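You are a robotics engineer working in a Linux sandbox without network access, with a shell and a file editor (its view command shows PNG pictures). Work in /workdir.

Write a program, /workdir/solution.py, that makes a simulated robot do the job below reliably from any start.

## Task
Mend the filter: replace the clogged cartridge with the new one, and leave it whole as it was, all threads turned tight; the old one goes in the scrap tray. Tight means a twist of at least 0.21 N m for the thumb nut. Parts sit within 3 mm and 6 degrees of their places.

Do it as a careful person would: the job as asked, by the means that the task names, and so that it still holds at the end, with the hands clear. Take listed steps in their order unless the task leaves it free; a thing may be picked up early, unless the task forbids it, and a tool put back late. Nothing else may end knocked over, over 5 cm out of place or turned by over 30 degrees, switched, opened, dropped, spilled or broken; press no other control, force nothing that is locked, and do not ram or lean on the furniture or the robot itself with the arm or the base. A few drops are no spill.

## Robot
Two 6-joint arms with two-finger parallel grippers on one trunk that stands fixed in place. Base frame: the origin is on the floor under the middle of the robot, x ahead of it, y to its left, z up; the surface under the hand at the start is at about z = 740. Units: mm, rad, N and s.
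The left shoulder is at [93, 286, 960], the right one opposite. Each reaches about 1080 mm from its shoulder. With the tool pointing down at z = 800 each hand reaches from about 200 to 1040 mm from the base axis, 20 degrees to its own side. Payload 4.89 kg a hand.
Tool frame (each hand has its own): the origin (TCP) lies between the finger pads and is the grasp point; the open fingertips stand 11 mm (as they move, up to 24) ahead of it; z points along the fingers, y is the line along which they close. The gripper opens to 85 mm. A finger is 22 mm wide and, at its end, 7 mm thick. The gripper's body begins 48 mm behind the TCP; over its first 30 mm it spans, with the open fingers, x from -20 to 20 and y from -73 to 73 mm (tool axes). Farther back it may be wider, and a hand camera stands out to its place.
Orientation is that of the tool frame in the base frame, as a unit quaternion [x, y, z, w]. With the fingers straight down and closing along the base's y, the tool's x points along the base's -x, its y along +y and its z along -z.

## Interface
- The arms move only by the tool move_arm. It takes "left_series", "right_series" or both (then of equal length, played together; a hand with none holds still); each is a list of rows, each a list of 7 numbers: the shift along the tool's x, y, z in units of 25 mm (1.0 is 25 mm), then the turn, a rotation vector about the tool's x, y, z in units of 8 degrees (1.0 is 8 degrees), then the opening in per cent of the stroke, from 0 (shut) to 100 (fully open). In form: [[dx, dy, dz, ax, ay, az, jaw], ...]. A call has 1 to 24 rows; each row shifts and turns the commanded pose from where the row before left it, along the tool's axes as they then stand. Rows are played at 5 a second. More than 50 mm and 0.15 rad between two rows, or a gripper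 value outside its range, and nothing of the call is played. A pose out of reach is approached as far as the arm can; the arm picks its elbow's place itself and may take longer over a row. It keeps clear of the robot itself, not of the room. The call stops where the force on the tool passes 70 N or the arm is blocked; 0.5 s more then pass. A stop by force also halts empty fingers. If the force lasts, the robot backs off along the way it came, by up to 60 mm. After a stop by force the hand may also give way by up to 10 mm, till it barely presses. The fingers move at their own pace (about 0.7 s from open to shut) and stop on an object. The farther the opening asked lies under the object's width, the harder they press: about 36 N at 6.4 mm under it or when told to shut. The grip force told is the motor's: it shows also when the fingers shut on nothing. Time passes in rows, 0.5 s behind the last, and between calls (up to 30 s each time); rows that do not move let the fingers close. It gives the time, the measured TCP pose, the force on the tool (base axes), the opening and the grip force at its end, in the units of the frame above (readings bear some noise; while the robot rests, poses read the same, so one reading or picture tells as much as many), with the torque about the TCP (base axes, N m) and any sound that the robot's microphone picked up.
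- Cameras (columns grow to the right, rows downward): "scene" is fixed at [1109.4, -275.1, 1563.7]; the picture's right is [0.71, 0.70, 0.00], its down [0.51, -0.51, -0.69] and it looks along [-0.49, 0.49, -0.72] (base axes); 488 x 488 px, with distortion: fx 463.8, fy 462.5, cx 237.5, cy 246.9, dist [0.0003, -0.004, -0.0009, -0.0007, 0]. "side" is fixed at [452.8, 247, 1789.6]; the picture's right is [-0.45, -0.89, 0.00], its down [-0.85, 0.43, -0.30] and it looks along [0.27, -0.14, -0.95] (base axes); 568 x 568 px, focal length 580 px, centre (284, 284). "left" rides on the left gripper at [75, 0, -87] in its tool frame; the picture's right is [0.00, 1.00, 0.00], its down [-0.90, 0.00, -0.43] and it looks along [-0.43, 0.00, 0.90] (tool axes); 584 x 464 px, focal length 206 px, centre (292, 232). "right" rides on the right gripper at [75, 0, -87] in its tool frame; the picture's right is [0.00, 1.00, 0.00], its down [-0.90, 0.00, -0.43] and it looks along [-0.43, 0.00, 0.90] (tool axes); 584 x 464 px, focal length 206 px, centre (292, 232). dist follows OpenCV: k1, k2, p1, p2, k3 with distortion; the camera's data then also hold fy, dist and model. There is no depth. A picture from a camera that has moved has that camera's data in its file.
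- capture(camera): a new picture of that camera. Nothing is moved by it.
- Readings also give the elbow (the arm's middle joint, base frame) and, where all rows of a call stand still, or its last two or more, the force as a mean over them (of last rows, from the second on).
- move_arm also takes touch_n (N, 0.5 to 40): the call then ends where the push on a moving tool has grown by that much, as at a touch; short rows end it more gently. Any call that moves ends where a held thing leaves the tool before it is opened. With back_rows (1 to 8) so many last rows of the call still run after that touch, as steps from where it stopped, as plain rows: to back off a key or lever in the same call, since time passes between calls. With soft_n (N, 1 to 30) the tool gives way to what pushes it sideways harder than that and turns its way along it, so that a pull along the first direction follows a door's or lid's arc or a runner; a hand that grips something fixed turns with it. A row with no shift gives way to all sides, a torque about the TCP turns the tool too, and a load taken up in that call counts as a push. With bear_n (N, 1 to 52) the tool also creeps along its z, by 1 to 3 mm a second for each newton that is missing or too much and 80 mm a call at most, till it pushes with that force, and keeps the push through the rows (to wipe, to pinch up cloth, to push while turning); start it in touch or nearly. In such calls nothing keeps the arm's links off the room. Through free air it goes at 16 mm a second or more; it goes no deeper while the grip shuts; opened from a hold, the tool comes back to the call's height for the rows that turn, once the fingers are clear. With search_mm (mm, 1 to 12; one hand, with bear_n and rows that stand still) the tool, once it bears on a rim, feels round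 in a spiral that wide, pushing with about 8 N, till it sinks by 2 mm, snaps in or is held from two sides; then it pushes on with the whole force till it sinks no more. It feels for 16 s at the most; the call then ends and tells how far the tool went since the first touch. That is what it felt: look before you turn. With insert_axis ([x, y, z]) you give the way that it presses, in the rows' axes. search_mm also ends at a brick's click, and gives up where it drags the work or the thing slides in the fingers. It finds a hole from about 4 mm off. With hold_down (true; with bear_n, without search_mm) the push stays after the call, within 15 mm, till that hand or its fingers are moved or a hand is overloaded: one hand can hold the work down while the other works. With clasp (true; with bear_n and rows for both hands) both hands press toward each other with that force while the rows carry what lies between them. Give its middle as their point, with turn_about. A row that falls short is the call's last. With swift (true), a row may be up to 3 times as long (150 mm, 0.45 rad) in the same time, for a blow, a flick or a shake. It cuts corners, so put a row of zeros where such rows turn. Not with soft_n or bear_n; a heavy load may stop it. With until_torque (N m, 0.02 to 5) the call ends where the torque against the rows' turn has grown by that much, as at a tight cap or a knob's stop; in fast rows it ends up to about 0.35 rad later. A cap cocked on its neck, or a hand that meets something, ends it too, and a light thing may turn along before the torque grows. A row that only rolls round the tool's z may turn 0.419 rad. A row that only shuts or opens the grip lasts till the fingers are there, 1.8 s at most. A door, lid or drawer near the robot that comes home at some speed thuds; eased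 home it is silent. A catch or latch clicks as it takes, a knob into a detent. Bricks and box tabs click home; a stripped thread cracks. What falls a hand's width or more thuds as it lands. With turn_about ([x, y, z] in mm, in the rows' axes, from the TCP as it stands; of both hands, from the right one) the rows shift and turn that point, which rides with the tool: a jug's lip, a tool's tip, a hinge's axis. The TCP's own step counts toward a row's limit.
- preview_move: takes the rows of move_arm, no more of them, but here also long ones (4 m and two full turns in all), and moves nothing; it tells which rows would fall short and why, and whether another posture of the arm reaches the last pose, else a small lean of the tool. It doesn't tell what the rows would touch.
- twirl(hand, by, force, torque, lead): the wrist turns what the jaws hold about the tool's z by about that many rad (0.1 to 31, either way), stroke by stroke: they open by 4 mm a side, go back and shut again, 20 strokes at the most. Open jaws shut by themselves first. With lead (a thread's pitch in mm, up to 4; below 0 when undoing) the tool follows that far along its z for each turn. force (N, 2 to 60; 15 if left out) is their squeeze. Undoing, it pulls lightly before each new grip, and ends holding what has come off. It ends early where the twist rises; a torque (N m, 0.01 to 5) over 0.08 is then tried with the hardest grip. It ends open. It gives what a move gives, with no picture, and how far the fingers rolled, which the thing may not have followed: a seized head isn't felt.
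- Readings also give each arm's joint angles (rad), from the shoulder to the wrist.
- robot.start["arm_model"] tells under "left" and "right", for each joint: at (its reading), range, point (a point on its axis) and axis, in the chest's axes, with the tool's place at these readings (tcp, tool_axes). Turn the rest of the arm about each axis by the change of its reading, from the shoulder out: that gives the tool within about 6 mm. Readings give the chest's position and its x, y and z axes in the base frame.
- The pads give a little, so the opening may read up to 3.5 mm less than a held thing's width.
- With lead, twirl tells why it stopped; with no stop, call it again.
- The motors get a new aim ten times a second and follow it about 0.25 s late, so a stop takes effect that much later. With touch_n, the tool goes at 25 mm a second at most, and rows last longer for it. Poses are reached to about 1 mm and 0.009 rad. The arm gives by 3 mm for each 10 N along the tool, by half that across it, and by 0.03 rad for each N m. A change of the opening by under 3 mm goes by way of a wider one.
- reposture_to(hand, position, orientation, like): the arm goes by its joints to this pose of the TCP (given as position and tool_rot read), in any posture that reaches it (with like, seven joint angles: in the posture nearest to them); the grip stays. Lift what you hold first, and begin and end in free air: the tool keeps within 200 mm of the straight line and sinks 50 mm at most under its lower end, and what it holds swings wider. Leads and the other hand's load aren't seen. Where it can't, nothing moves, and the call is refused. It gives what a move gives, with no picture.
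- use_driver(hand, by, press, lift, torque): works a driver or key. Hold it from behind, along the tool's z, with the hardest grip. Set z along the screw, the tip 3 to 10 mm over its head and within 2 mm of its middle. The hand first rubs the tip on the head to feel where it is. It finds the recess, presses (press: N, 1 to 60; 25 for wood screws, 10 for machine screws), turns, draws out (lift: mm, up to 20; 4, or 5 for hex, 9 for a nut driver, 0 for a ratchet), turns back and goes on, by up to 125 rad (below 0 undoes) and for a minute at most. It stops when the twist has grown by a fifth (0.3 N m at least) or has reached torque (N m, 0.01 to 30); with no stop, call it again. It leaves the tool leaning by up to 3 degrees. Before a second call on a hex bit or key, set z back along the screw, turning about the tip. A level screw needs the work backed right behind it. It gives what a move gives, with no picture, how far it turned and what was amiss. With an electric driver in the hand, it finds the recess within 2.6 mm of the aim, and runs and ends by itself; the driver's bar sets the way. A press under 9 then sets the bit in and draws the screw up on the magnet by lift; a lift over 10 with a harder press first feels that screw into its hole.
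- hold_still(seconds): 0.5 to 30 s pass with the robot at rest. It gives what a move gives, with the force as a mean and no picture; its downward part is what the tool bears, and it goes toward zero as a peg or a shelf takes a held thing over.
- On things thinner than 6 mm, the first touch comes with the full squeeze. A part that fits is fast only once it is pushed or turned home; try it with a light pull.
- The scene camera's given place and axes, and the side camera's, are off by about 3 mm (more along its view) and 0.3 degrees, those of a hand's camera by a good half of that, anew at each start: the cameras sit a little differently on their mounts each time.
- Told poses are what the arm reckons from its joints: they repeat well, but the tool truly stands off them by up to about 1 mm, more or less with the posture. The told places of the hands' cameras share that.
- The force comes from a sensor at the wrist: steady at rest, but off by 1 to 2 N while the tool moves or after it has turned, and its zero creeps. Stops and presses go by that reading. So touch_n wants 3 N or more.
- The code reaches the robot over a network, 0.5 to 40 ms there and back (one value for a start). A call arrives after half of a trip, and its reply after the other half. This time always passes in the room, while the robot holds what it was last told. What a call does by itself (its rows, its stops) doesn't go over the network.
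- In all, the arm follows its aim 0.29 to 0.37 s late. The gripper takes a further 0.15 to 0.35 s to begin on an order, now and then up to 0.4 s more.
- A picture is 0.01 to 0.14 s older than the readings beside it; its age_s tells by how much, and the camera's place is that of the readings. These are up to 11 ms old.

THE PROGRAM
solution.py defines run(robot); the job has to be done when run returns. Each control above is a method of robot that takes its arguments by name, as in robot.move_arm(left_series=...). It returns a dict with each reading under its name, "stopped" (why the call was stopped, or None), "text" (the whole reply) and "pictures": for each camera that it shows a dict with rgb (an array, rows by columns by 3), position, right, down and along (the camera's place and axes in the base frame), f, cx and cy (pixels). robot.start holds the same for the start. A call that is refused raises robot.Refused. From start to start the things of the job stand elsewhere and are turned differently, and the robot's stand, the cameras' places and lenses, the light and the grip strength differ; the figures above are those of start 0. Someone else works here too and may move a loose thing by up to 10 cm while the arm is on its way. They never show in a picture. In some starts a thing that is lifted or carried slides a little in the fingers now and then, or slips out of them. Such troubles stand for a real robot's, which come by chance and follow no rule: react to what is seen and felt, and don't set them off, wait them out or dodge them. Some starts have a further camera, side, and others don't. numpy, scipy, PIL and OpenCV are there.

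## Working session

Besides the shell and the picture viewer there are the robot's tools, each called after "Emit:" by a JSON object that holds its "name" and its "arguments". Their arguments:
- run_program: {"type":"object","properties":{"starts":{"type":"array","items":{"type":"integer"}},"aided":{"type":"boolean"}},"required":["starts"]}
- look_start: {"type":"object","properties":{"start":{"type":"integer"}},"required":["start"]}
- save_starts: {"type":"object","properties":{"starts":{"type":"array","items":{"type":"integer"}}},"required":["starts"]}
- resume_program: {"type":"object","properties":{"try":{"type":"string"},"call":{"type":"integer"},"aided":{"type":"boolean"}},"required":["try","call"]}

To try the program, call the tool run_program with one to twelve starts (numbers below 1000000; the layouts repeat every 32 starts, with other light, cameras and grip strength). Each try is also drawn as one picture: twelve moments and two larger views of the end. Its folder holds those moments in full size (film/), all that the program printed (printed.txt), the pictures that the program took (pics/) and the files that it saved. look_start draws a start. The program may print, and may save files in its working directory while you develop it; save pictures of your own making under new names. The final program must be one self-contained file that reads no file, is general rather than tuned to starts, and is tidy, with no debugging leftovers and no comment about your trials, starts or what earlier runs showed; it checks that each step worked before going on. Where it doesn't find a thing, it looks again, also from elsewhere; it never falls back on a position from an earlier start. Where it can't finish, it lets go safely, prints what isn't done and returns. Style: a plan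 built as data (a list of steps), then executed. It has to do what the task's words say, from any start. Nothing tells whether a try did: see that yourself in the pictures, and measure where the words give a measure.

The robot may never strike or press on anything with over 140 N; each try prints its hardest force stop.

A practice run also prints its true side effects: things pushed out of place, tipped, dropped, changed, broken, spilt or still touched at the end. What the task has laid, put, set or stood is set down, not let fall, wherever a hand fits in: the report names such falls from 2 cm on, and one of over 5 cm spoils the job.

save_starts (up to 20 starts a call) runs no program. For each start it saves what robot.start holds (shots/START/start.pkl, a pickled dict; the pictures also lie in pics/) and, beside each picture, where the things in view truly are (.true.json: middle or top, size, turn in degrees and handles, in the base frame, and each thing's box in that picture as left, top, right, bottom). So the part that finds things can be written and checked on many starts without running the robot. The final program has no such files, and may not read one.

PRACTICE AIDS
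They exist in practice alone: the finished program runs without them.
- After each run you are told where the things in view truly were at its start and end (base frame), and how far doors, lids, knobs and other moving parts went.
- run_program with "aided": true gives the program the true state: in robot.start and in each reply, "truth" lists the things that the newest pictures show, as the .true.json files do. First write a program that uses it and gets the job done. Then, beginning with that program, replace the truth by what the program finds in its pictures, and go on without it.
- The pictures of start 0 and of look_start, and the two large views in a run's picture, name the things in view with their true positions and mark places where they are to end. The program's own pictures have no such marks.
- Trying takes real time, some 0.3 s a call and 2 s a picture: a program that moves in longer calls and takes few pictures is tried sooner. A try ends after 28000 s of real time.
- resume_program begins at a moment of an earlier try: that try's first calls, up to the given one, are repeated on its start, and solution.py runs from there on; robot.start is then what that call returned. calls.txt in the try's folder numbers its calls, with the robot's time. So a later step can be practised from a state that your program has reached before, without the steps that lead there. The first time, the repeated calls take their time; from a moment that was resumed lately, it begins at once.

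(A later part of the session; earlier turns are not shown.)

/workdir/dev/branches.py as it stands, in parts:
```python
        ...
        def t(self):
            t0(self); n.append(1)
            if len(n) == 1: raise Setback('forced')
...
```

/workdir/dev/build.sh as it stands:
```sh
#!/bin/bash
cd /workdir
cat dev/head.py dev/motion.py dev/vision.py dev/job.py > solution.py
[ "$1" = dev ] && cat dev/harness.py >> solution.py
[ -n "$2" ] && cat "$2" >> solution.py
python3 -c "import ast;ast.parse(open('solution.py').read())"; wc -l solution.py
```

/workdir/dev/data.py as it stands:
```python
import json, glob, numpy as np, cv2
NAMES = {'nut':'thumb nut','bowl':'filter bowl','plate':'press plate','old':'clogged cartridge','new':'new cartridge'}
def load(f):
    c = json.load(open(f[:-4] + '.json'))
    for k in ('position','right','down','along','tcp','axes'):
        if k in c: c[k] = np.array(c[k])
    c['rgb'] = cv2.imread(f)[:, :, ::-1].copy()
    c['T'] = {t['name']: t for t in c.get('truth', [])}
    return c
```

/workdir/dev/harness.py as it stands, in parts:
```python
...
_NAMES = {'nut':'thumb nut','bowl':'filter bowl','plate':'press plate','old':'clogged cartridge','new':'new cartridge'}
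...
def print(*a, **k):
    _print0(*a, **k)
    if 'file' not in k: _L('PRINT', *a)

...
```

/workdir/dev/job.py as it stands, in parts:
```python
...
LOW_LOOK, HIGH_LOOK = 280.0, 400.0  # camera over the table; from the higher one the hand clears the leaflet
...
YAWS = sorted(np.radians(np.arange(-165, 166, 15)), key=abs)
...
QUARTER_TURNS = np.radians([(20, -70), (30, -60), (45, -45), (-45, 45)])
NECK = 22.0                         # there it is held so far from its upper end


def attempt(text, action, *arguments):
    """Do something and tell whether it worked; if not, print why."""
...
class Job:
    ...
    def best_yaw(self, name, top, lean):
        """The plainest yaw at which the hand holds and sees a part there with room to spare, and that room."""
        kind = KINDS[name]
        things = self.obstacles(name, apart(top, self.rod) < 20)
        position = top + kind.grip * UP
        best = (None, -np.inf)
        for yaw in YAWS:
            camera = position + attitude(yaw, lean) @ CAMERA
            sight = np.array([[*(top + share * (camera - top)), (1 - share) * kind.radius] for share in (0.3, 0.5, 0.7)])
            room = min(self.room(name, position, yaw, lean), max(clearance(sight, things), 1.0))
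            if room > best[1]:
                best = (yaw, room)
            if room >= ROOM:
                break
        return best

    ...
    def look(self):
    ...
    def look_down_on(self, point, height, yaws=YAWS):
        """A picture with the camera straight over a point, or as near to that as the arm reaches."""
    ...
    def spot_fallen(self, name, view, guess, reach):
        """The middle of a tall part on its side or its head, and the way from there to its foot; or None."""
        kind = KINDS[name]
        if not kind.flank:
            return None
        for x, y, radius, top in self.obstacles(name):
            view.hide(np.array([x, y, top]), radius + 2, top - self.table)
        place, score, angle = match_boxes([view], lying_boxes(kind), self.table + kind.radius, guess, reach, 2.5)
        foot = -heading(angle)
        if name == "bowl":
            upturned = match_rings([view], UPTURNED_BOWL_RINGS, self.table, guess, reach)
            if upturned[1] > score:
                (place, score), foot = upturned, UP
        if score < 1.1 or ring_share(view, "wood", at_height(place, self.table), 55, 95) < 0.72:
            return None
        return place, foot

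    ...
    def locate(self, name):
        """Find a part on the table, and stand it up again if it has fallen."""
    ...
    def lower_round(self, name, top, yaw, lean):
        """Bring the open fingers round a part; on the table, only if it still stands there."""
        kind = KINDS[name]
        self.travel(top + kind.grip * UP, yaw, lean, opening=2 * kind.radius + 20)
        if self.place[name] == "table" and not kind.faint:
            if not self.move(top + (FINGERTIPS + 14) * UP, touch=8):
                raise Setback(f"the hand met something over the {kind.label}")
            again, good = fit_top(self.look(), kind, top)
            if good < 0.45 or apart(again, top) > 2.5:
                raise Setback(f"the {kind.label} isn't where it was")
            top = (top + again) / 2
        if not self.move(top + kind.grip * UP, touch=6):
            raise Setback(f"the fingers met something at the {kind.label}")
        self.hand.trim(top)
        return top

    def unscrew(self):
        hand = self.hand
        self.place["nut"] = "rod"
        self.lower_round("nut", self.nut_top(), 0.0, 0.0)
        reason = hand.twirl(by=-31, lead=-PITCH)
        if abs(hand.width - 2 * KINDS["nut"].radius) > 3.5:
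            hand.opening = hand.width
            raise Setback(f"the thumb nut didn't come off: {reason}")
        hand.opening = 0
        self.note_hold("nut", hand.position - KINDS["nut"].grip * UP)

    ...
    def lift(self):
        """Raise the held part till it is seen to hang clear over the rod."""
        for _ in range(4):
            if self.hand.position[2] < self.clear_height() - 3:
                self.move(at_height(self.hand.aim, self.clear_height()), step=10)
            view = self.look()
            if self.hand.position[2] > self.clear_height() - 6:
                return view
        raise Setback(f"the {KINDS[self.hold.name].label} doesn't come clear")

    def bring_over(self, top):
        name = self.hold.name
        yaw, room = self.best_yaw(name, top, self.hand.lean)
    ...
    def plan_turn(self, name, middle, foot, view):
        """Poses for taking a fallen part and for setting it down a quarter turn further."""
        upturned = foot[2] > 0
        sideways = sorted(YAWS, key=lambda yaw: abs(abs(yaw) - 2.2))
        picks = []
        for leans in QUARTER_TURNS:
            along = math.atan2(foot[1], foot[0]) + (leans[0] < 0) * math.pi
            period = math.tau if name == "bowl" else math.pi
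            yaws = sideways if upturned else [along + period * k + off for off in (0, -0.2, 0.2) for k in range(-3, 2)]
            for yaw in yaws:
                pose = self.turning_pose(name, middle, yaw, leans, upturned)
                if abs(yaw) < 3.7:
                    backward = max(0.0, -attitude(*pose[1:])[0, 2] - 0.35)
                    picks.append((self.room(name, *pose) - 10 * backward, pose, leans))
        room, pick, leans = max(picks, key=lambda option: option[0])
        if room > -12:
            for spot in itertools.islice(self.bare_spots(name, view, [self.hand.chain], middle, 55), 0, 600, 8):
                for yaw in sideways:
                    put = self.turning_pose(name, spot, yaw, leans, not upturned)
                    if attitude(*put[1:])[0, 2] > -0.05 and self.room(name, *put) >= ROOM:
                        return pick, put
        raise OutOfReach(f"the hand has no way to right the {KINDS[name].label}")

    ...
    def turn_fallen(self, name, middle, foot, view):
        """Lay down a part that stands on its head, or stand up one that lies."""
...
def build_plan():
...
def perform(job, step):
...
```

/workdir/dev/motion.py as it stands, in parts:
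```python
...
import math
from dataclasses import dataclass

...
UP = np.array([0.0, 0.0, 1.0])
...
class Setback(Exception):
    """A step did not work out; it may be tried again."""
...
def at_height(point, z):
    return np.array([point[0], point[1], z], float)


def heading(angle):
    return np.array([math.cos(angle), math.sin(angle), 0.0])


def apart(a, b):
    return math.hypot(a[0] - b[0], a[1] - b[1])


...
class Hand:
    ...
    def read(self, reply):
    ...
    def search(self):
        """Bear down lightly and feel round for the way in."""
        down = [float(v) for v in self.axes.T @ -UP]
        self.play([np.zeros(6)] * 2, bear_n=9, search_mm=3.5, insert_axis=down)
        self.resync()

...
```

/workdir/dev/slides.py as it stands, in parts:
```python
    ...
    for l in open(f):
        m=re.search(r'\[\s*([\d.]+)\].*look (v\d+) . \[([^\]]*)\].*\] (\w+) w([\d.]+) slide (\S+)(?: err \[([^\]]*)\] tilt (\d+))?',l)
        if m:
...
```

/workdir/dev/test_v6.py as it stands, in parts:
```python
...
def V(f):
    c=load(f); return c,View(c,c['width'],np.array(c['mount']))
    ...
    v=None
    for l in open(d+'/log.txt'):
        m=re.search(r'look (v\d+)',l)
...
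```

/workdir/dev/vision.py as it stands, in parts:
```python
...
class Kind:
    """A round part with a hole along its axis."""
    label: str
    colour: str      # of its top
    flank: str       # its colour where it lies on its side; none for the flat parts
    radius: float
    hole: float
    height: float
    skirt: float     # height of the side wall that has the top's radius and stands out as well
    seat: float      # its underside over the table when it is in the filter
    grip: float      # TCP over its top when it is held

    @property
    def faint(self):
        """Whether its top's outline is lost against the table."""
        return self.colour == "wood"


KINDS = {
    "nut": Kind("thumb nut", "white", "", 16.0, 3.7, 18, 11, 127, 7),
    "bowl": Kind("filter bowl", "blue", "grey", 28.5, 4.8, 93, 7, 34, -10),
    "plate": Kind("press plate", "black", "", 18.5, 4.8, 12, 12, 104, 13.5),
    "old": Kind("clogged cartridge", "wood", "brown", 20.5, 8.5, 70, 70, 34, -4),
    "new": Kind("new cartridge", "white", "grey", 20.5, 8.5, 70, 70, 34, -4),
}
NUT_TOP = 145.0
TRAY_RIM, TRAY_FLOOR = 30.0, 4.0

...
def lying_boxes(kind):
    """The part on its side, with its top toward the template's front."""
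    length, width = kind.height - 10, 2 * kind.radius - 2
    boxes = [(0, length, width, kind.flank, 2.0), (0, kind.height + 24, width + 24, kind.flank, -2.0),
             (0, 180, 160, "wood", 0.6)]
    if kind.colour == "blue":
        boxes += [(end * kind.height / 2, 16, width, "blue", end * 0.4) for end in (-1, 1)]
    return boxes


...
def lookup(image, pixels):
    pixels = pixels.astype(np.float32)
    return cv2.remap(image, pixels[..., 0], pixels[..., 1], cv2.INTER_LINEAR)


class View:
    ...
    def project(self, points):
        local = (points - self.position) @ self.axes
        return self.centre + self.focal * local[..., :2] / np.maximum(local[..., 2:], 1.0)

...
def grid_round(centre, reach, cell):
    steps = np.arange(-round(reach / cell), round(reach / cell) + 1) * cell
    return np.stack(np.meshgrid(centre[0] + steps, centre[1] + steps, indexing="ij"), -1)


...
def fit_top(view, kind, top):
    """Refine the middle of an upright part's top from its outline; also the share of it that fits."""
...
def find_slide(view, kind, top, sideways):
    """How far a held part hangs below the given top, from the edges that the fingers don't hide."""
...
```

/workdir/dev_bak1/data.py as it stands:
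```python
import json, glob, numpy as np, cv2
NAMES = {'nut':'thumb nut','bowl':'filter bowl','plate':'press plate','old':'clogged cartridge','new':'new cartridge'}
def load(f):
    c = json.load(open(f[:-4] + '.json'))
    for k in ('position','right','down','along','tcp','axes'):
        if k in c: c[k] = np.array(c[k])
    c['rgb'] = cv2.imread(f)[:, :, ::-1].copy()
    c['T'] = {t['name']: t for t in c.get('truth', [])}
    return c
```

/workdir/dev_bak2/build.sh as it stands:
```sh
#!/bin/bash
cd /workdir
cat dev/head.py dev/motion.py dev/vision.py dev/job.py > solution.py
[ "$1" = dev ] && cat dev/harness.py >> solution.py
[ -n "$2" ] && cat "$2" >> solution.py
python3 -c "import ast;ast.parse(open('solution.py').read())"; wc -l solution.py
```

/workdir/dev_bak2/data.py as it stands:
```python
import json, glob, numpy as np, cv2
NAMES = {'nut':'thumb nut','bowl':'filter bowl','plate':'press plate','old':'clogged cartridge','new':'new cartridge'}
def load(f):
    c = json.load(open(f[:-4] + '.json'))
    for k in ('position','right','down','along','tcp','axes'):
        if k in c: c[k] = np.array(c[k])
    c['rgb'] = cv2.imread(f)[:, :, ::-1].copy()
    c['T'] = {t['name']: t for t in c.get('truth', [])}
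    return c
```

View /tmp/m1.png

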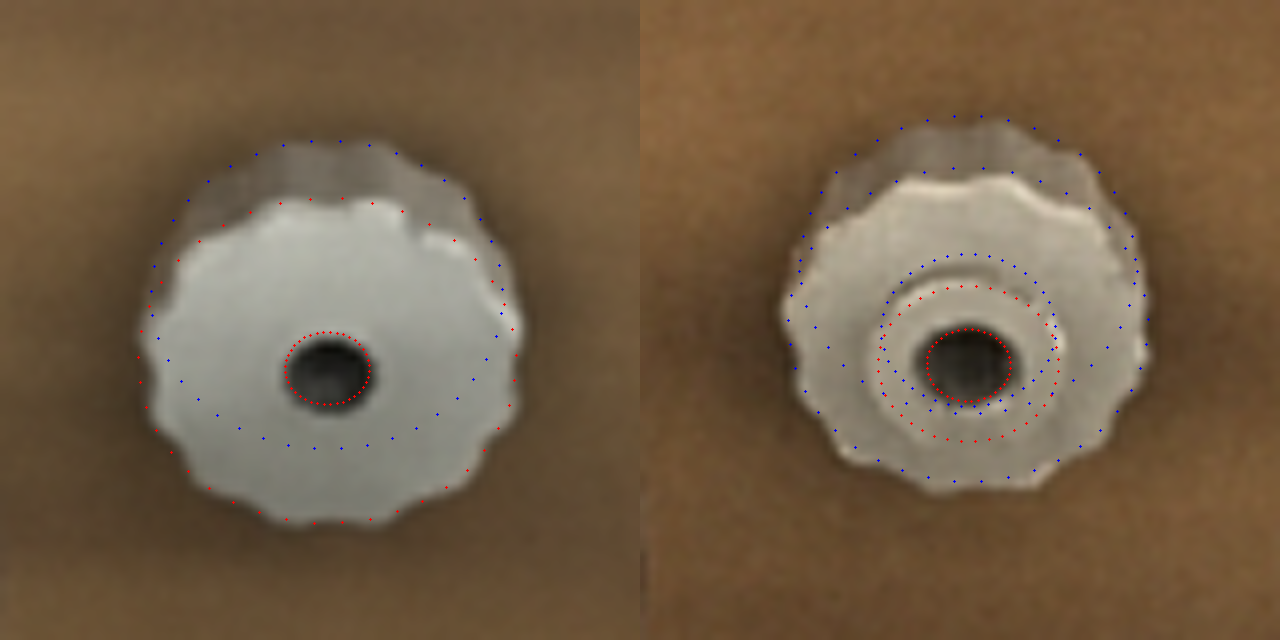

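```bash
cd /workdir && cat > /tmp/hd.py <<'E'
import sys; sys.argv=['x']; exec(open('/workdir/dev/test_v6.py').read())
import dataclasses
def measure(view, top):
    kind=KINDS['nut']
    grid = grid_round(top, 7, 0.25)
    light = lookup(view.rgb[..., 1], view.project(np.dstack([grid, np.full(grid.shape[:2], top[2])])))
    dark = light < (light.min() + np.median(light)) / 2
    hole = at_height(grid[dark].mean(axis=0), top[2])
    return find_slide(view, dataclasses.replace(kind,hole=0.0,skirt=13), hole, view.axes[:,0]), hole-top
out={0:[],1:[]}
for d in sorted(glob.glob('runs/01[3-9]*')+glob.glob('runs/02*')):
    try: L=open(d+'/log.txt').read().split('\n')
    except: continue
    for i,l in enumerate(L):
        m=re.search(r'choose_grip nut \[([^\]]*)\]',l)
        if m and i+1<len(L):
            v=re.search(r'look (v\d+) . \[([^\]]*)\]',L[i+1])
            if not v: continue
            top=np.array([float(x) for x in m[1].split()]); c,view=V(f'{d}/{v[1]}.png'); t=c['T'].get('thumb nut')
            if t is None or abs(c['tcp'][2]-top[2]-38)>4: continue
            s,h=measure(view,top); out[int(t['tilt']>90)].append(s)
            if (t['tilt']<90 and s>1.2) or t['tilt']>90: print(d,v[1],t['tilt'],s,h)
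for k in out: print(k,len(out[k]),np.round(np.percentile(out[k],[0,5,50,95,100]),2))
E
python3 /tmp/hd.py
```

```text
runs/016_start69 v051 0 1.25 [1.5 0.  0. ]
runs/021_start112 v022 180 4.75 [-0.2  0.1  0. ]
runs/021_start112 v025 180 4.75 [-0.6 -0.1  0. ]
runs/021_start112 v068 180 4.5 [-0.3  0.   0. ]
runs/021_start112 v087 180 4.75 [-0.4 -0.1  0. ]
runs/021_start112 v106 180 4.5 [-0.2  0.1  0. ]
runs/021_start112 v125 180 4.5 [-0.3  0.1  0. ]
runs/021_start112 v144 180 5.25 [ 0.1 -0.1  0. ]
runs/021_start112 v163 180 5.0 [0. 0. 0.]
runs/021_start112 v193 180 4.75 [-0.5  0.3  0. ]
runs/021_start112 v208 180 4.75 [-0.5  0.3  0. ]
0 58 [0.  0.2 0.5 1.  1.2]
1 10 [4.5 4.5 4.8 5.1 5.2]
```

```bash
cd /workdir && rm -rf dev_bak3 && cp -r dev dev_bak3 && python3 - <<'E'
import re
def sub(f,a,b):
    s=open(f).read(); assert s.count(a)==1,(f,a,s.count(a)); open(f,'w').write(s.replace(a,b))
v='dev/vision.py'; j='dev/job.py'
sub(v,'''    flank: str       # its colour where it lies on its side; none for the flat parts
''','''    flank: str       # its colour where it lies on its side
''')
sub(v,'''        return self.colour == "wood"

''','''        return self.colour == "wood"

    @property
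    def flat(self):
        return self.height < 2 * self.radius

    @property
    def headed(self):
        """Whether its two ends differ."""
        return self.skirt < self.height

''')
sub(v,'"white", "", 16.0','"white", "white", 16.0')
sub(v,'"black", "", 18.5','"black", "black", 18.5')
sub(v,'''    length, width = kind.height - 10, 2 * kind.radius - 2
    boxes = [(0, length, width, kind.flank, 2.0), (0, kind.height + 24, width + 24, kind.flank, -2.0),
             (0, 180, 160, "wood", 0.6)]
''','''    length, width, margin = max(kind.height - 10, 8), 2 * kind.radius - 2, 12 if kind.flat else 24
    boxes = [(0, length, width, kind.flank, 2.0), (0, kind.height + margin, width + margin, kind.flank, -2.0),
             (0, 180, 160, "wood", 0.6)]
''')
s=open(v).read()
s+='''

def collar_up(view, top):
    """Whether the nut stands on its head, in a view from aslant: its knurled rim then lies lower than its hole's mouth."""
    grid = grid_round(top, 7, 0.25)
    light = lookup(view.rgb[..., 1], view.project(np.dstack([grid, np.full(grid.shape[:2], top[2])])))
    mouth = grid[light <= (light.min() + np.median(light)) / 2].mean(axis=0)
    rim = replace(KINDS["nut"], hole=0.0, skirt=13)
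    return find_slide(view, rim, at_height(mouth, top[2]), view.axes[:, 0]) > 2.8
'''
open(v,'w').write(s)
sub('dev/motion.py','from dataclasses import dataclass','from dataclasses import dataclass, replace')
sub(j,'''        """The middle of a tall part on its side or its head, and the way from there to its foot; or None."""
        kind = KINDS[name]
        if not kind.flank:
            return None
''','''        """The middle of a part on its side, or of the bowl on its head, and the way from there to its foot; or None."""
        kind = KINDS[name]
''')
sub(j,'''            again, good = fit_top(self.look(), kind, top)
            if good < 0.45 or apart(again, top) > 2.5:
''','''            view = self.look()
            again, good = fit_top(view, kind, top)
            if name == "nut" and good > 0.45 and collar_up(view, top):
                self.turn_fallen(name, top, UP, self.look_down_on(top, HIGH_LOOK))
                raise Setback("the thumb nut stood on its head")
            if good < 0.45 or apart(again, top) > 2.5:
''')
sub(j,'''        kind = KINDS[name]
        if standing:
            return at_height(middle, self.table + kind.height - NECK), yaw, leans[1]
        foot = heading(yaw) * np.sign(leans[0])
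        return at_height(middle, self.table + 29) - foot * (kind.height / 2 - NECK), yaw, leans[0]
''','''        kind, foot = KINDS[name], heading(yaw) * np.sign(leans[0])
        neck = max(kind.height - NECK, LOWEST - 2)
        if standing:
            return at_height(middle, self.table + neck) + foot * (LOWEST - kind.radius), yaw, leans[1]
        return at_height(middle, self.table + LOWEST) - foot * (neck - kind.height / 2), yaw, leans[0]
''')
sub(j,'''NECK = 22.0                         # there it is held so far from its upper end
''','''NECK = 22.0                         # there it is held so far from its upper end,
LOWEST = 29.0                       # but with the TCP so high that the fingers clear the table
''')
sub(j,'''        upturned = foot[2] > 0
        sideways = sorted(YAWS, key=lambda yaw: abs(abs(yaw) - 2.2))
        picks = []
        for leans in QUARTER_TURNS:
''','''        kind, upturned = KINDS[name], foot[2] > 0
        sideways = sorted(YAWS, key=lambda yaw: abs(abs(yaw) - 2.2))
        picks = []
        for leans in QUARTER_TURNS[-2:] if kind.flat else QUARTER_TURNS:
''')
sub(j,'''period = math.tau if name == "bowl" else math.pi''','''period = math.tau if kind.headed else math.pi''')
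sub(j,'''no way to right the {KINDS[name].label}''','''no way to right the {kind.label}''')
E
cat > dev/flips.py <<'E'

# data collection: put flat parts on their rims and look at them
_run0 = run
def run(robot):
    job, plan = Job(robot), build_plan()
    for step in plan[:6]:
        if not perform(job, step): return
    for name in ('nut', 'plate'):
        def go():
            top = job.locate(name)
            job.turn_fallen(name, top, UP, job.look_down_on(top, HIGH_LOOK))
            for h in (LOW_LOOK, HIGH_LOOK):
                view = job.look_down_on(job.top[name], h)
                print(name, f"v{_S['n']:03d}", _S['truth'][_NAMES[name]]['tilt'], _S['truth'][_NAMES[name]]['c'], job.spot_fallen(name, view, job.top[name], 200))
            job.locate(name)
            print(name, 'after', _S['truth'][_NAMES[name]]['tilt'])
        attempt(name, go); attempt('free', job.free_hand)
E
dev/build.sh dev dev/flips.py
```

```text
1399 solution.py
```

Emit:
{"name": "run_program", "arguments": {"starts": [128,131,133,136,139,144], "aided": true}}

```text
start 128: the program ran to its end; ended at 591 s after 219 calls; force stops 0; side effects: none; picture: runs/022_start128/film.png
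truly, at the start (base frame, mm): new cartridge middle [730.0, 32.0, 775.0], turned 153.0 degrees; press plate middle [810.0, 200.0, 850.0], turned -90.0 degrees; filter bowl middle [810.0, 200.0, 820.0], turned -90.0 degrees; thumb nut middle [810.0, 200.0, 876.0], turned -90.0 degrees; clogged cartridge middle [810.0, 200.0, 809.0], turned -90.0 degrees; scrap top [621.0, 23.0, 744.0], turned -89.0 degrees; scrap tray middle [621.0, 23.0, 755.0], turned -89.0 degrees
truly, at the end (base frame, mm): new cartridge middle [730.0, 32.0, 775.0], turned 153.0 degrees; press plate middle [720.0, 500.0, 746.0], turned -90.0 degrees; filter bowl middle [750.0, 350.0, 787.0], turned -90.0 degrees; thumb nut middle [560.0, 303.0, 749.0], turned -88.0 degrees; clogged cartridge middle [810.0, 200.0, 809.0], turned -90.0 degrees; scrap top [621.0, 23.0, 744.0], turned -89.0 degrees
nut v026 90 [610. 301. 756.] (array([610.1, 302.7]), array([-0.1, -1. , -0. ]))
nut v027 90 [610. 301. 756.] (array([610.1, 302.7]), array([ 0.1, -1. , -0. ]))
nut after 0
plate v036 90 [721. 500. 758.] (array([720.7, 498.5]), array([-0., -1., -0.]))
plate v037 90 [721. 500. 758.] (array([720.7, 501. ]), array([-0., -1., -0.]))
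plate after 0

start 131: the program ran to its end; ended at 575 s after 212 calls; force stops 0; side effects: none; picture: runs/022_start131/film.png
truly, at the start (base frame, mm): new cartridge middle [644.0, 321.0, 775.0], turned 54.0 degrees; filter bowl middle [760.0, 250.0, 820.0], turned -90.0 degrees; thumb nut middle [760.0, 250.0, 876.0], turned -90.0 degrees; clogged cartridge middle [760.0, 250.0, 809.0], turned -90.0 degrees; scrap top [737.0, -19.0, 744.0], turned -145.0 degrees
truly, at the end (base frame, mm): new cartridge middle [644.0, 321.0, 775.0], turned 54.0 degrees; press plate middle [740.0, 550.0, 746.0], turned -90.0 degrees; filter bowl middle [690.0, 430.0, 787.0], turned -90.0 degrees; thumb nut middle [484.0, 368.0, 749.0], turned -31.0 degrees; clogged cartridge middle [760.0, 250.0, 809.0], turned -90.0 degrees; scrap top [737.0, -19.0, 744.0], turned -145.0 degrees
nut v026 90 [470. 379. 756.] (array([470.2, 380.9]), array([ 0.1, -1. , -0. ]))
nut v027 90 [470. 379. 756.] (array([470.2, 380.9]), array([ 0.1, -1. , -0. ]))
nut: the thumb nut slipped out of the fingers
plate v034 90 [740. 548. 759.] (array([740.3, 548.3]), array([-0., -1., -0.]))
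plate v035 90 [740. 548. 759.] (array([740.3, 548.3]), array([-0., -1., -0.]))
plate after 0

start 133: the program ran to its end; ended at 507 s after 180 calls; force stops 0; side effects: none; picture: runs/022_start133/film.png
truly, at the start (base frame, mm): new cartridge middle [768.0, 277.0, 775.0], turned 3.0 degrees; press plate middle [860.0, 200.0, 850.0], turned -90.0 degrees; filter bowl middle [860.0, 200.0, 820.0], turned -90.0 degrees; thumb nut middle [860.0, 200.0, 876.0], turned -90.0 degrees; clogged cartridge middle [860.0, 200.0, 809.0], turned -90.0 degrees; scrap top [797.0, -69.0, 744.0], turned -99.0 degrees
truly, at the end (base frame, mm): new cartridge middle [768.0, 277.0, 775.0], turned 3.0 degrees; press plate middle [870.0, 420.0, 746.0], turned -60.0 degrees; filter bowl middle [751.0, 391.0, 787.0], turned -90.0 degrees; thumb nut middle [560.0, 290.0, 749.0], turned -89.0 degrees; clogged cartridge middle [860.0, 200.0, 809.0], turned -90.0 degrees; scrap top [797.0, -69.0, 744.0], turned -99.0 degrees
nut: the thumb nut wasn't between the fingers
plate v028 90 [870. 421. 758.] (array([869.2, 420.3]), array([-0., -1., -0.]))
plate v029 90 [870. 421. 758.] (array([869.2, 420.3]), array([-0., -1., -0.]))
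plate after 0

start 136: the program ran to its end; ended at 508 s after 169 calls; force stops 0; side effects: none; picture: runs/022_start136/film.png
truly, at the start (base frame, mm): new cartridge middle [654.0, 30.0, 775.0], turned 69.0 degrees; press plate middle [760.0, 150.0, 850.0], turned -90.0 degrees; filter bowl middle [760.0, 150.0, 820.0], turned -90.0 degrees; thumb nut middle [760.0, 150.0, 876.0], turned -90.0 degrees; clogged cartridge middle [760.0, 150.0, 809.0], turned -90.0 degrees; scrap top [729.0, -169.0, 744.0], turned -57.0 degrees; scrap tray middle [729.0, -169.0, 755.0], turned -57.0 degrees
truly, at the end (base frame, mm): new cartridge middle [654.0, 30.0, 775.0], turned 69.0 degrees; press plate middle [719.0, 419.0, 746.0], turned 65.0 degrees; filter bowl middle [690.0, 300.0, 787.0], turned -90.0 degrees; thumb nut middle [631.0, 391.0, 749.0], turned 71.0 degrees; clogged cartridge middle [760.0, 150.0, 809.0], turned -90.0 degrees; scrap top [729.0, -169.0, 744.0], turned -57.0 degrees
nut: the thumb nut slipped out of the fingers
plate v029 90 [740. 420. 758.] (array([739.1, 421.2]), array([-0., -1., -0.]))
plate v030 90 [740. 420. 758.] (array([736.6, 421.2]), array([-0., -1., -0.]))
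plate: the press plate slipped out of the fingers

start 139: the program ran to its end; ended at 512 s after 178 calls; force stops 0; side effects: none; picture: runs/022_start139/film.png
truly, at the start (base frame, mm): new cartridge middle [883.0, 37.0, 775.0], turned -70.0 degrees; press plate middle [760.0, 150.0, 850.0], turned -90.0 degrees; filter bowl middle [760.0, 150.0, 820.0], turned -90.0 degrees; thumb nut middle [760.0, 150.0, 876.0], turned -90.0 degrees; clogged cartridge middle [760.0, 150.0, 809.0], turned -90.0 degrees; scrap top [606.0, -7.0, 744.0], turned -87.0 degrees; scrap tray middle [606.0, -7.0, 755.0], turned -87.0 degrees
truly, at the end (base frame, mm): new cartridge middle [883.0, 37.0, 775.0], turned -70.0 degrees; press plate middle [740.0, 420.0, 746.0], turned -89.0 degrees; filter bowl middle [691.0, 300.0, 787.0], turned -90.0 degrees; thumb nut middle [631.0, 332.0, 749.0], turned -90.0 degrees; clogged cartridge middle [760.0, 150.0, 809.0], turned -90.0 degrees; scrap top [606.0, -7.0, 744.0], turned -87.0 degrees
nut: the thumb nut wasn't between the fingers
plate v028 90 [740. 421. 758.] (array([739.3, 421.5]), array([-0., -1., -0.]))
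plate v029 90 [740. 421. 758.] (array([736.8, 421.5]), array([-0., -1., -0.]))
plate after 0

start 144: the program ran to its end; ended at 598 s after 220 calls; force stops 0; side effects: none; picture: runs/022_start144/film.png
truly, at the start (base frame, mm): new cartridge middle [969.0, 37.0, 775.0], turned -98.0 degrees; press plate middle [860.0, 100.0, 850.0], turned -90.0 degrees; filter bowl middle [860.0, 100.0, 820.0], turned -90.0 degrees; thumb nut middle [860.0, 100.0, 876.0], turned -90.0 degrees; clogged cartridge middle [860.0, 100.0, 809.0], turned -90.0 degrees; scrap top [887.0, -94.0, 744.0], turned -52.0 degrees; scrap tray middle [887.0, -94.0, 755.0], turned -52.0 degrees
truly, at the end (base frame, mm): new cartridge middle [969.0, 37.0, 775.0], turned -98.0 degrees; press plate middle [781.0, 380.0, 746.0], turned -90.0 degrees; filter bowl middle [801.0, 251.0, 787.0], turned -90.0 degrees; thumb nut middle [589.0, 242.0, 749.0], turned -89.0 degrees; clogged cartridge middle [860.0, 100.0, 809.0], turned -90.0 degrees; scrap top [887.0, -94.0, 744.0], turned -52.0 degrees
nut v026 90 [630. 269. 756.] (array([629.7, 269.7]), array([ 0.1, -1. , -0. ]))
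nut v027 90 [630. 269. 756.] (array([629.7, 269.7]), array([ 0.1, -1. , -0. ]))
nut after 0
plate v036 90 [781. 380. 758.] (array([780.6, 378.3]), array([-0., -1., -0.]))
plate v037 90 [781. 380. 758.] (array([780.6, 378.3]), array([-0., -1., -0.]))
plate after 0
```

```bash
cd /workdir && for s in 133 139 136 131; do echo == $s; grep -n -A12 "plan_turn nut" runs/022_start$s/log.txt | cut -c1-230 | head -32; done; tail -5 runs/022_start133/calls.txt | cut -c1-200
```

```text
== 133
47:[ 364.5] plan_turn nut [637.8 330.5 757.5] [0. 0. 1.]  -> ((array([631.3, 341.7, 766.5]), np.float64(2.0943951023931953), np.float64(-0.7853981633974483)), (array([589.1, 327.8, 768.5]), np.float64(-1.5707963267948966), np.floa
48-[ 381.7] TRUE moved thumb nut [639. 331. 749.] [560. 290. 749.] tilt 0
49-[ 384.8] PRINT nut: the thumb nut wasn't between the fingers
50-[ 397.2] look v026 l [943.7 360.8 933.7] [0. 0.] 
51-[ 397.2] spot plate [869.6 359.4 751.5]  -> [870.3 359.2 751.5] err [ 0.3 -0.8 -0.5] tilt 0
52-[ 400.9] look v027 l [ 906.4  425.3 1053.1] [60.  0.] 
53-[ 400.9] plan_turn plate [870.3 359.2 751.5] [0. 0. 1.]  -> ((array([870.3, 369.7, 766.5]), np.float64(1.5707963267948966), np.float64(-0.7853981633974483)), (array([869.1, 440.8, 768.5]), np.float64(-1.5707963267948966), np.fl
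54-[ 419.8] turning_height plate (array([870.3, 369.7, 766.5]), np.float64(1.5707963267948966), np.float64(-0.7853981633974483)) (array([869.1, 440.8, 768.5]), np.float64(-1.5707963267948966), np.float64(0.7853981633974483))  -> 9
55-[ 436.7] release lost  -> None
56-[ 441.2] look v028 l [944.6 441.2 932.2] [0. 0.] 
57-[ 441.2] spot_fallen plate [869.2 440.3 769.5] 200  -> (array([869.2, 420.3]), array([-0., -1., -0.]))
58-[ 441.2] PRINT plate v028 90 [870. 421. 758.] (array([869.2, 420.3]), array([-0., -1., -0.]))
59-[ 445.1] look v029 l [ 906.6  376.6 1052. ] [-60.   0.] 
== 139
48:[ 361.6] plan_turn nut [569.  310.1 757.7] [0. 0. 1.]  -> ((array([562.5, 321.3, 766.7]), np.float64(2.0943951023931953), np.float64(-0.7853981633974483)), (array([589.7, 378.4, 768.7]), np.float64(-1.5707963267948966), np.floa
49-[ 378.7] TRUE moved thumb nut [570. 309. 749.] [631. 332. 749.] tilt 0
50-[ 382.0] PRINT nut: the thumb nut wasn't between the fingers
51-[ 402.8] look v026 l [855.1 380.4 932.1] [0. 0.] 
52-[ 402.8] spot plate [780.6 380.6 751.7]  -> [780.8 380.4 751.7] err [-0.2  0.4 -0.3] tilt 0
53-[ 405.4] look v027 l [ 855.7  380.7 1052.5] [0. 0.] 
54-[ 405.4] plan_turn plate [780.8 380.4 751.7] [0. 0. 1.]  -> ((array([775.5, 389.5, 766.7]), np.float64(2.0943951023931953), np.float64(-0.7853981633974483)), (array([739.7, 441.4, 768.7]), np.float64(-1.5707963267948966), np.fl
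55-[ 424.6] turning_height plate (array([775.5, 389.5, 766.7]), np.float64(2.0943951023931953), np.float64(-0.7853981633974483)) (array([739.7, 441.4, 768.7]), np.float64(-1.5707963267948966), np.float64(0.7853981633974483))  -> 9
56-[ 442.0] release lost  -> None
57-[ 446.7] look v028 l [814.3 441.1 932.3] [0. 0.] 
58-[ 446.7] spot_fallen plate [739.3 441.5 769.1] 200  -> (array([739.3, 421.5]), array([-0., -1., -0.]))
59-[ 446.7] PRINT plate v028 90 [740. 421. 758.] (array([739.3, 421.5]), array([-0., -1., -0.]))
60-[ 449.5] look v029 l [ 814.9  441.4 1052.3] [0. 0.] 
== 136
50:[ 372.4] plan_turn nut [568.9 310.  756.4] [0. 0. 1.]  -> ((array([562.4, 321.2, 765.4]), np.float64(2.0943951023931953), np.float64(-0.7853981633974483)), (array([589.4, 378.9, 767.4]), np.float64(-1.5707963267948966), np.floa
51-[ 391.2] turning_height nut (array([562.4, 321.2, 765.4]), np.float64(2.0943951023931953), np.float64(-0.7853981633974483)) (array([589.4, 378.9, 767.4]), np.float64(-1.5707963267948966), np.float64(0.7853981633974483))  -> 95.
52-[ 397.1] stopped: stopped in row 21 (left hand): the held thing left the tool; the commanded pose is now the measured one [578.5 355.1 833.5]
53-[ 397.1] PRINT nut: the thumb nut slipped out of the fingers
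54-[ 414.8] look v027 l [854.  383.3 932.2] [0. 0.] 
55-[ 414.8] spot plate [779.9 381.4 750.4]  -> [780.4 381.5 750.4] err [-0.6  0.5 -1.6] tilt 0
56-[ 417.2] look v028 l [ 855.1  382.6 1051.2] [0. 0.] 
57-[ 417.2] plan_turn plate [780.4 381.5 750.4] [0. 0. 1.]  -> ((array([775.1, 390.6, 765.4]), np.float64(2.0943951023931953), np.float64(-0.7853981633974483)), (array([739.4, 441.9, 767.4]), np.float64(-1.5707963267948966), np.fl
58-[ 436.6] turning_height plate (array([775.1, 390.6, 765.4]), np.float64(2.0943951023931953), np.float64(-0.7853981633974483)) (array([739.4, 441.9, 767.4]), np.float64(-1.5707963267948966), np.float64(0.7853981633974483))  -> 9
59-[ 454.2] release lost  -> None
60-[ 458.8] look v029 l [814.4 440.7 931.3] [0. 0.] 
61-[ 458.8] spot_fallen plate [739.1 441.2 768.4] 200  -> (array([739.1, 421.2]), array([-0., -1., -0.]))
62-[ 458.8] PRINT plate v029 90 [740. 420. 758.] (array([739.1, 421.2]), array([-0., -1., -0.]))
== 131
47:[ 371.1] plan_turn nut [519.2 399.6 758.1] [0. 0. 1.]  -> ((array([512.7, 388.3, 767.1]), np.float64(-2.0943951023931953), np.float64(-0.7853981633974483)), (array([470.2, 398.2, 769.1]), np.float64(-1.5707963267948966), np.flo
48-[ 389.7] turning_height nut (array([512.7, 388.3, 767.1]), np.float64(-2.0943951023931953), np.float64(-0.7853981633974483)) (array([470.2, 398.2, 769.1]), np.float64(-1.5707963267948966), np.float64(0.7853981633974483))  -> 95
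49-[ 403.2] release lost  -> None
50-[ 407.8] look v026 l [545.  397.8 933.5] [0. 0.] 
51-[ 407.8] spot_fallen nut [470.2 398.4 769.1] 200  -> (array([470.2, 380.9]), array([ 0.1, -1. , -0. ]))
52-[ 407.8] PRINT nut v026 90 [470. 379. 756.] (array([470.2, 380.9]), array([ 0.1, -1. , -0. ]))
53-[ 410.5] look v027 l [ 544.7  397.9 1052.9] [0. 0.] 
54-[ 410.5] spot_fallen nut [470.2 398.4 769.1] 200  -> (array([470.2, 380.9]), array([ 0.1, -1. , -0. ]))
55-[ 410.5] PRINT nut v027 90 [470. 379. 756.] (array([470.2, 380.9]), array([ 0.1, -1. , -0. ]))
56-[ 418.2] look v028 l [545.3 398.2 933.1] [0. 0.] 
57-[ 418.2] spot nut [470.2 398.4 769.1]  -> None
58-[ 420.7] look v029 l [ 545.3  398.3 1053.4] [0. 0.] 
59-[ 420.7] spot nut [470.2 398.4 769.1]  -> None
--
65:[ 424.9] plan_turn nut [470.2 380.9] [-0.1 -1.  -0. ]  -> ((array([472.1, 398.8, 769.1]), np.float64(-1.6755160819145565), np.float64(0.7853981633974483)), (array([463.7, 391.4, 767.1]), np.float64(2.0943951023931953), np.float
66-[ 443.7] turning_height nut (array([472.1, 398.8, 769.1]), np.float64(-1.6755160819145565), np.float64(0.7853981633974483)) (array([463.7, 391.4, 767.1]), np.float64(2.0943951023931953), np.float64(-0.7853981633974483))  -> 95.
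67-[ 448.4] stopped: stopped in row 15 (left hand): the held thing left the tool; the commanded pose is now the measured one [468.4 395.8 835.6]
68-[ 448.4] PRINT nut: the thumb nut slipped out of the fingers
69-[ 465.9] look v032 l [855.4 509.7 932.5] [0. 0.] 
70-[ 465.9] spot plate [779.8 510.4 752. ]  -> [779.7 510.6 752.1] err [ 0.7 -0.4  0.1] tilt 0
71-[ 468.4] look v033 l [ 854.5  510.4 1052.3] [0. 0.] 
72-[ 468.4] plan_turn plate [779.7 510.6 752.1] [0. 0. 1.]  -> ((array([774.4, 519.7, 767.1]), np.float64(2.0943951023931953), np.float64(-0.7853981633974483)), (array([740.2, 571.2, 769.1]), np.float64(-1.5707963267948966), np.fl
73-[ 487.0] turning_height plate (array([774.4, 519.7, 767.1]), np.float64(2.0943951023931953), np.float64(-0.7853981633974483)) (array([740.2, 571.2, 769.1]), np.float64(-1.5707963267948966), np.float64(0.7853981633974483))  -> 9
74-[ 504.6] release lost  -> None
75-[ 509.4] look v034 l [815.4 569.7 933.4] [0. 0.] 
76-[ 509.4] spot_fallen plate [740.3 570.8 768.2] 200  -> (array([740.3, 548.3]), array([-0., -1., -0.]))
77-[ 509.4] PRINT plate v034 90 [740. 548. 759.] (array([740.3, 548.3]), array([-0., -1., -0.]))
176 501.8 s hold_still
177 501.8 s capture
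178 502.7 s move_arm
179 504.3 s move_arm
180 507.4 s move_arm
```

```bash
cd /workdir && cat > /tmp/ov.py <<'E'
import sys; sys.argv=['x']; exec(open('/workdir/dev/test_v6.py').read())
rows=[]
for k in (26,27):
  ims=[]
  for s in (128,131,144):
    f=f'runs/022_start{s}/v{k:03d}.png'
    c,v=V(f); t=np.array(c['T']['thumb nut']['centre'])
    p=v.project(t); x0,y0=int(p[0])-22,int(p[1])-22
    im=cv2.resize(cv2.imread(f)[y0:y0+44,x0:x0+44],None,fx=6,fy=6,interpolation=cv2.INTER_CUBIC)
    m=np.dstack([v.colours['white'],v.colours['grey'],v.colours['black']])[y0:y0+44,x0:x0+44]
    ims+= [im,cv2.resize((m*255).astype(np.uint8),None,fx=6,fy=6,interpolation=cv2.INTER_NEAREST)]
  rows.append(np.hstack(ims))
cv2.imwrite('/tmp/m1.png',np.vstack(rows))
E
python3 /tmp/ov.py
```

```text
(no output)
```

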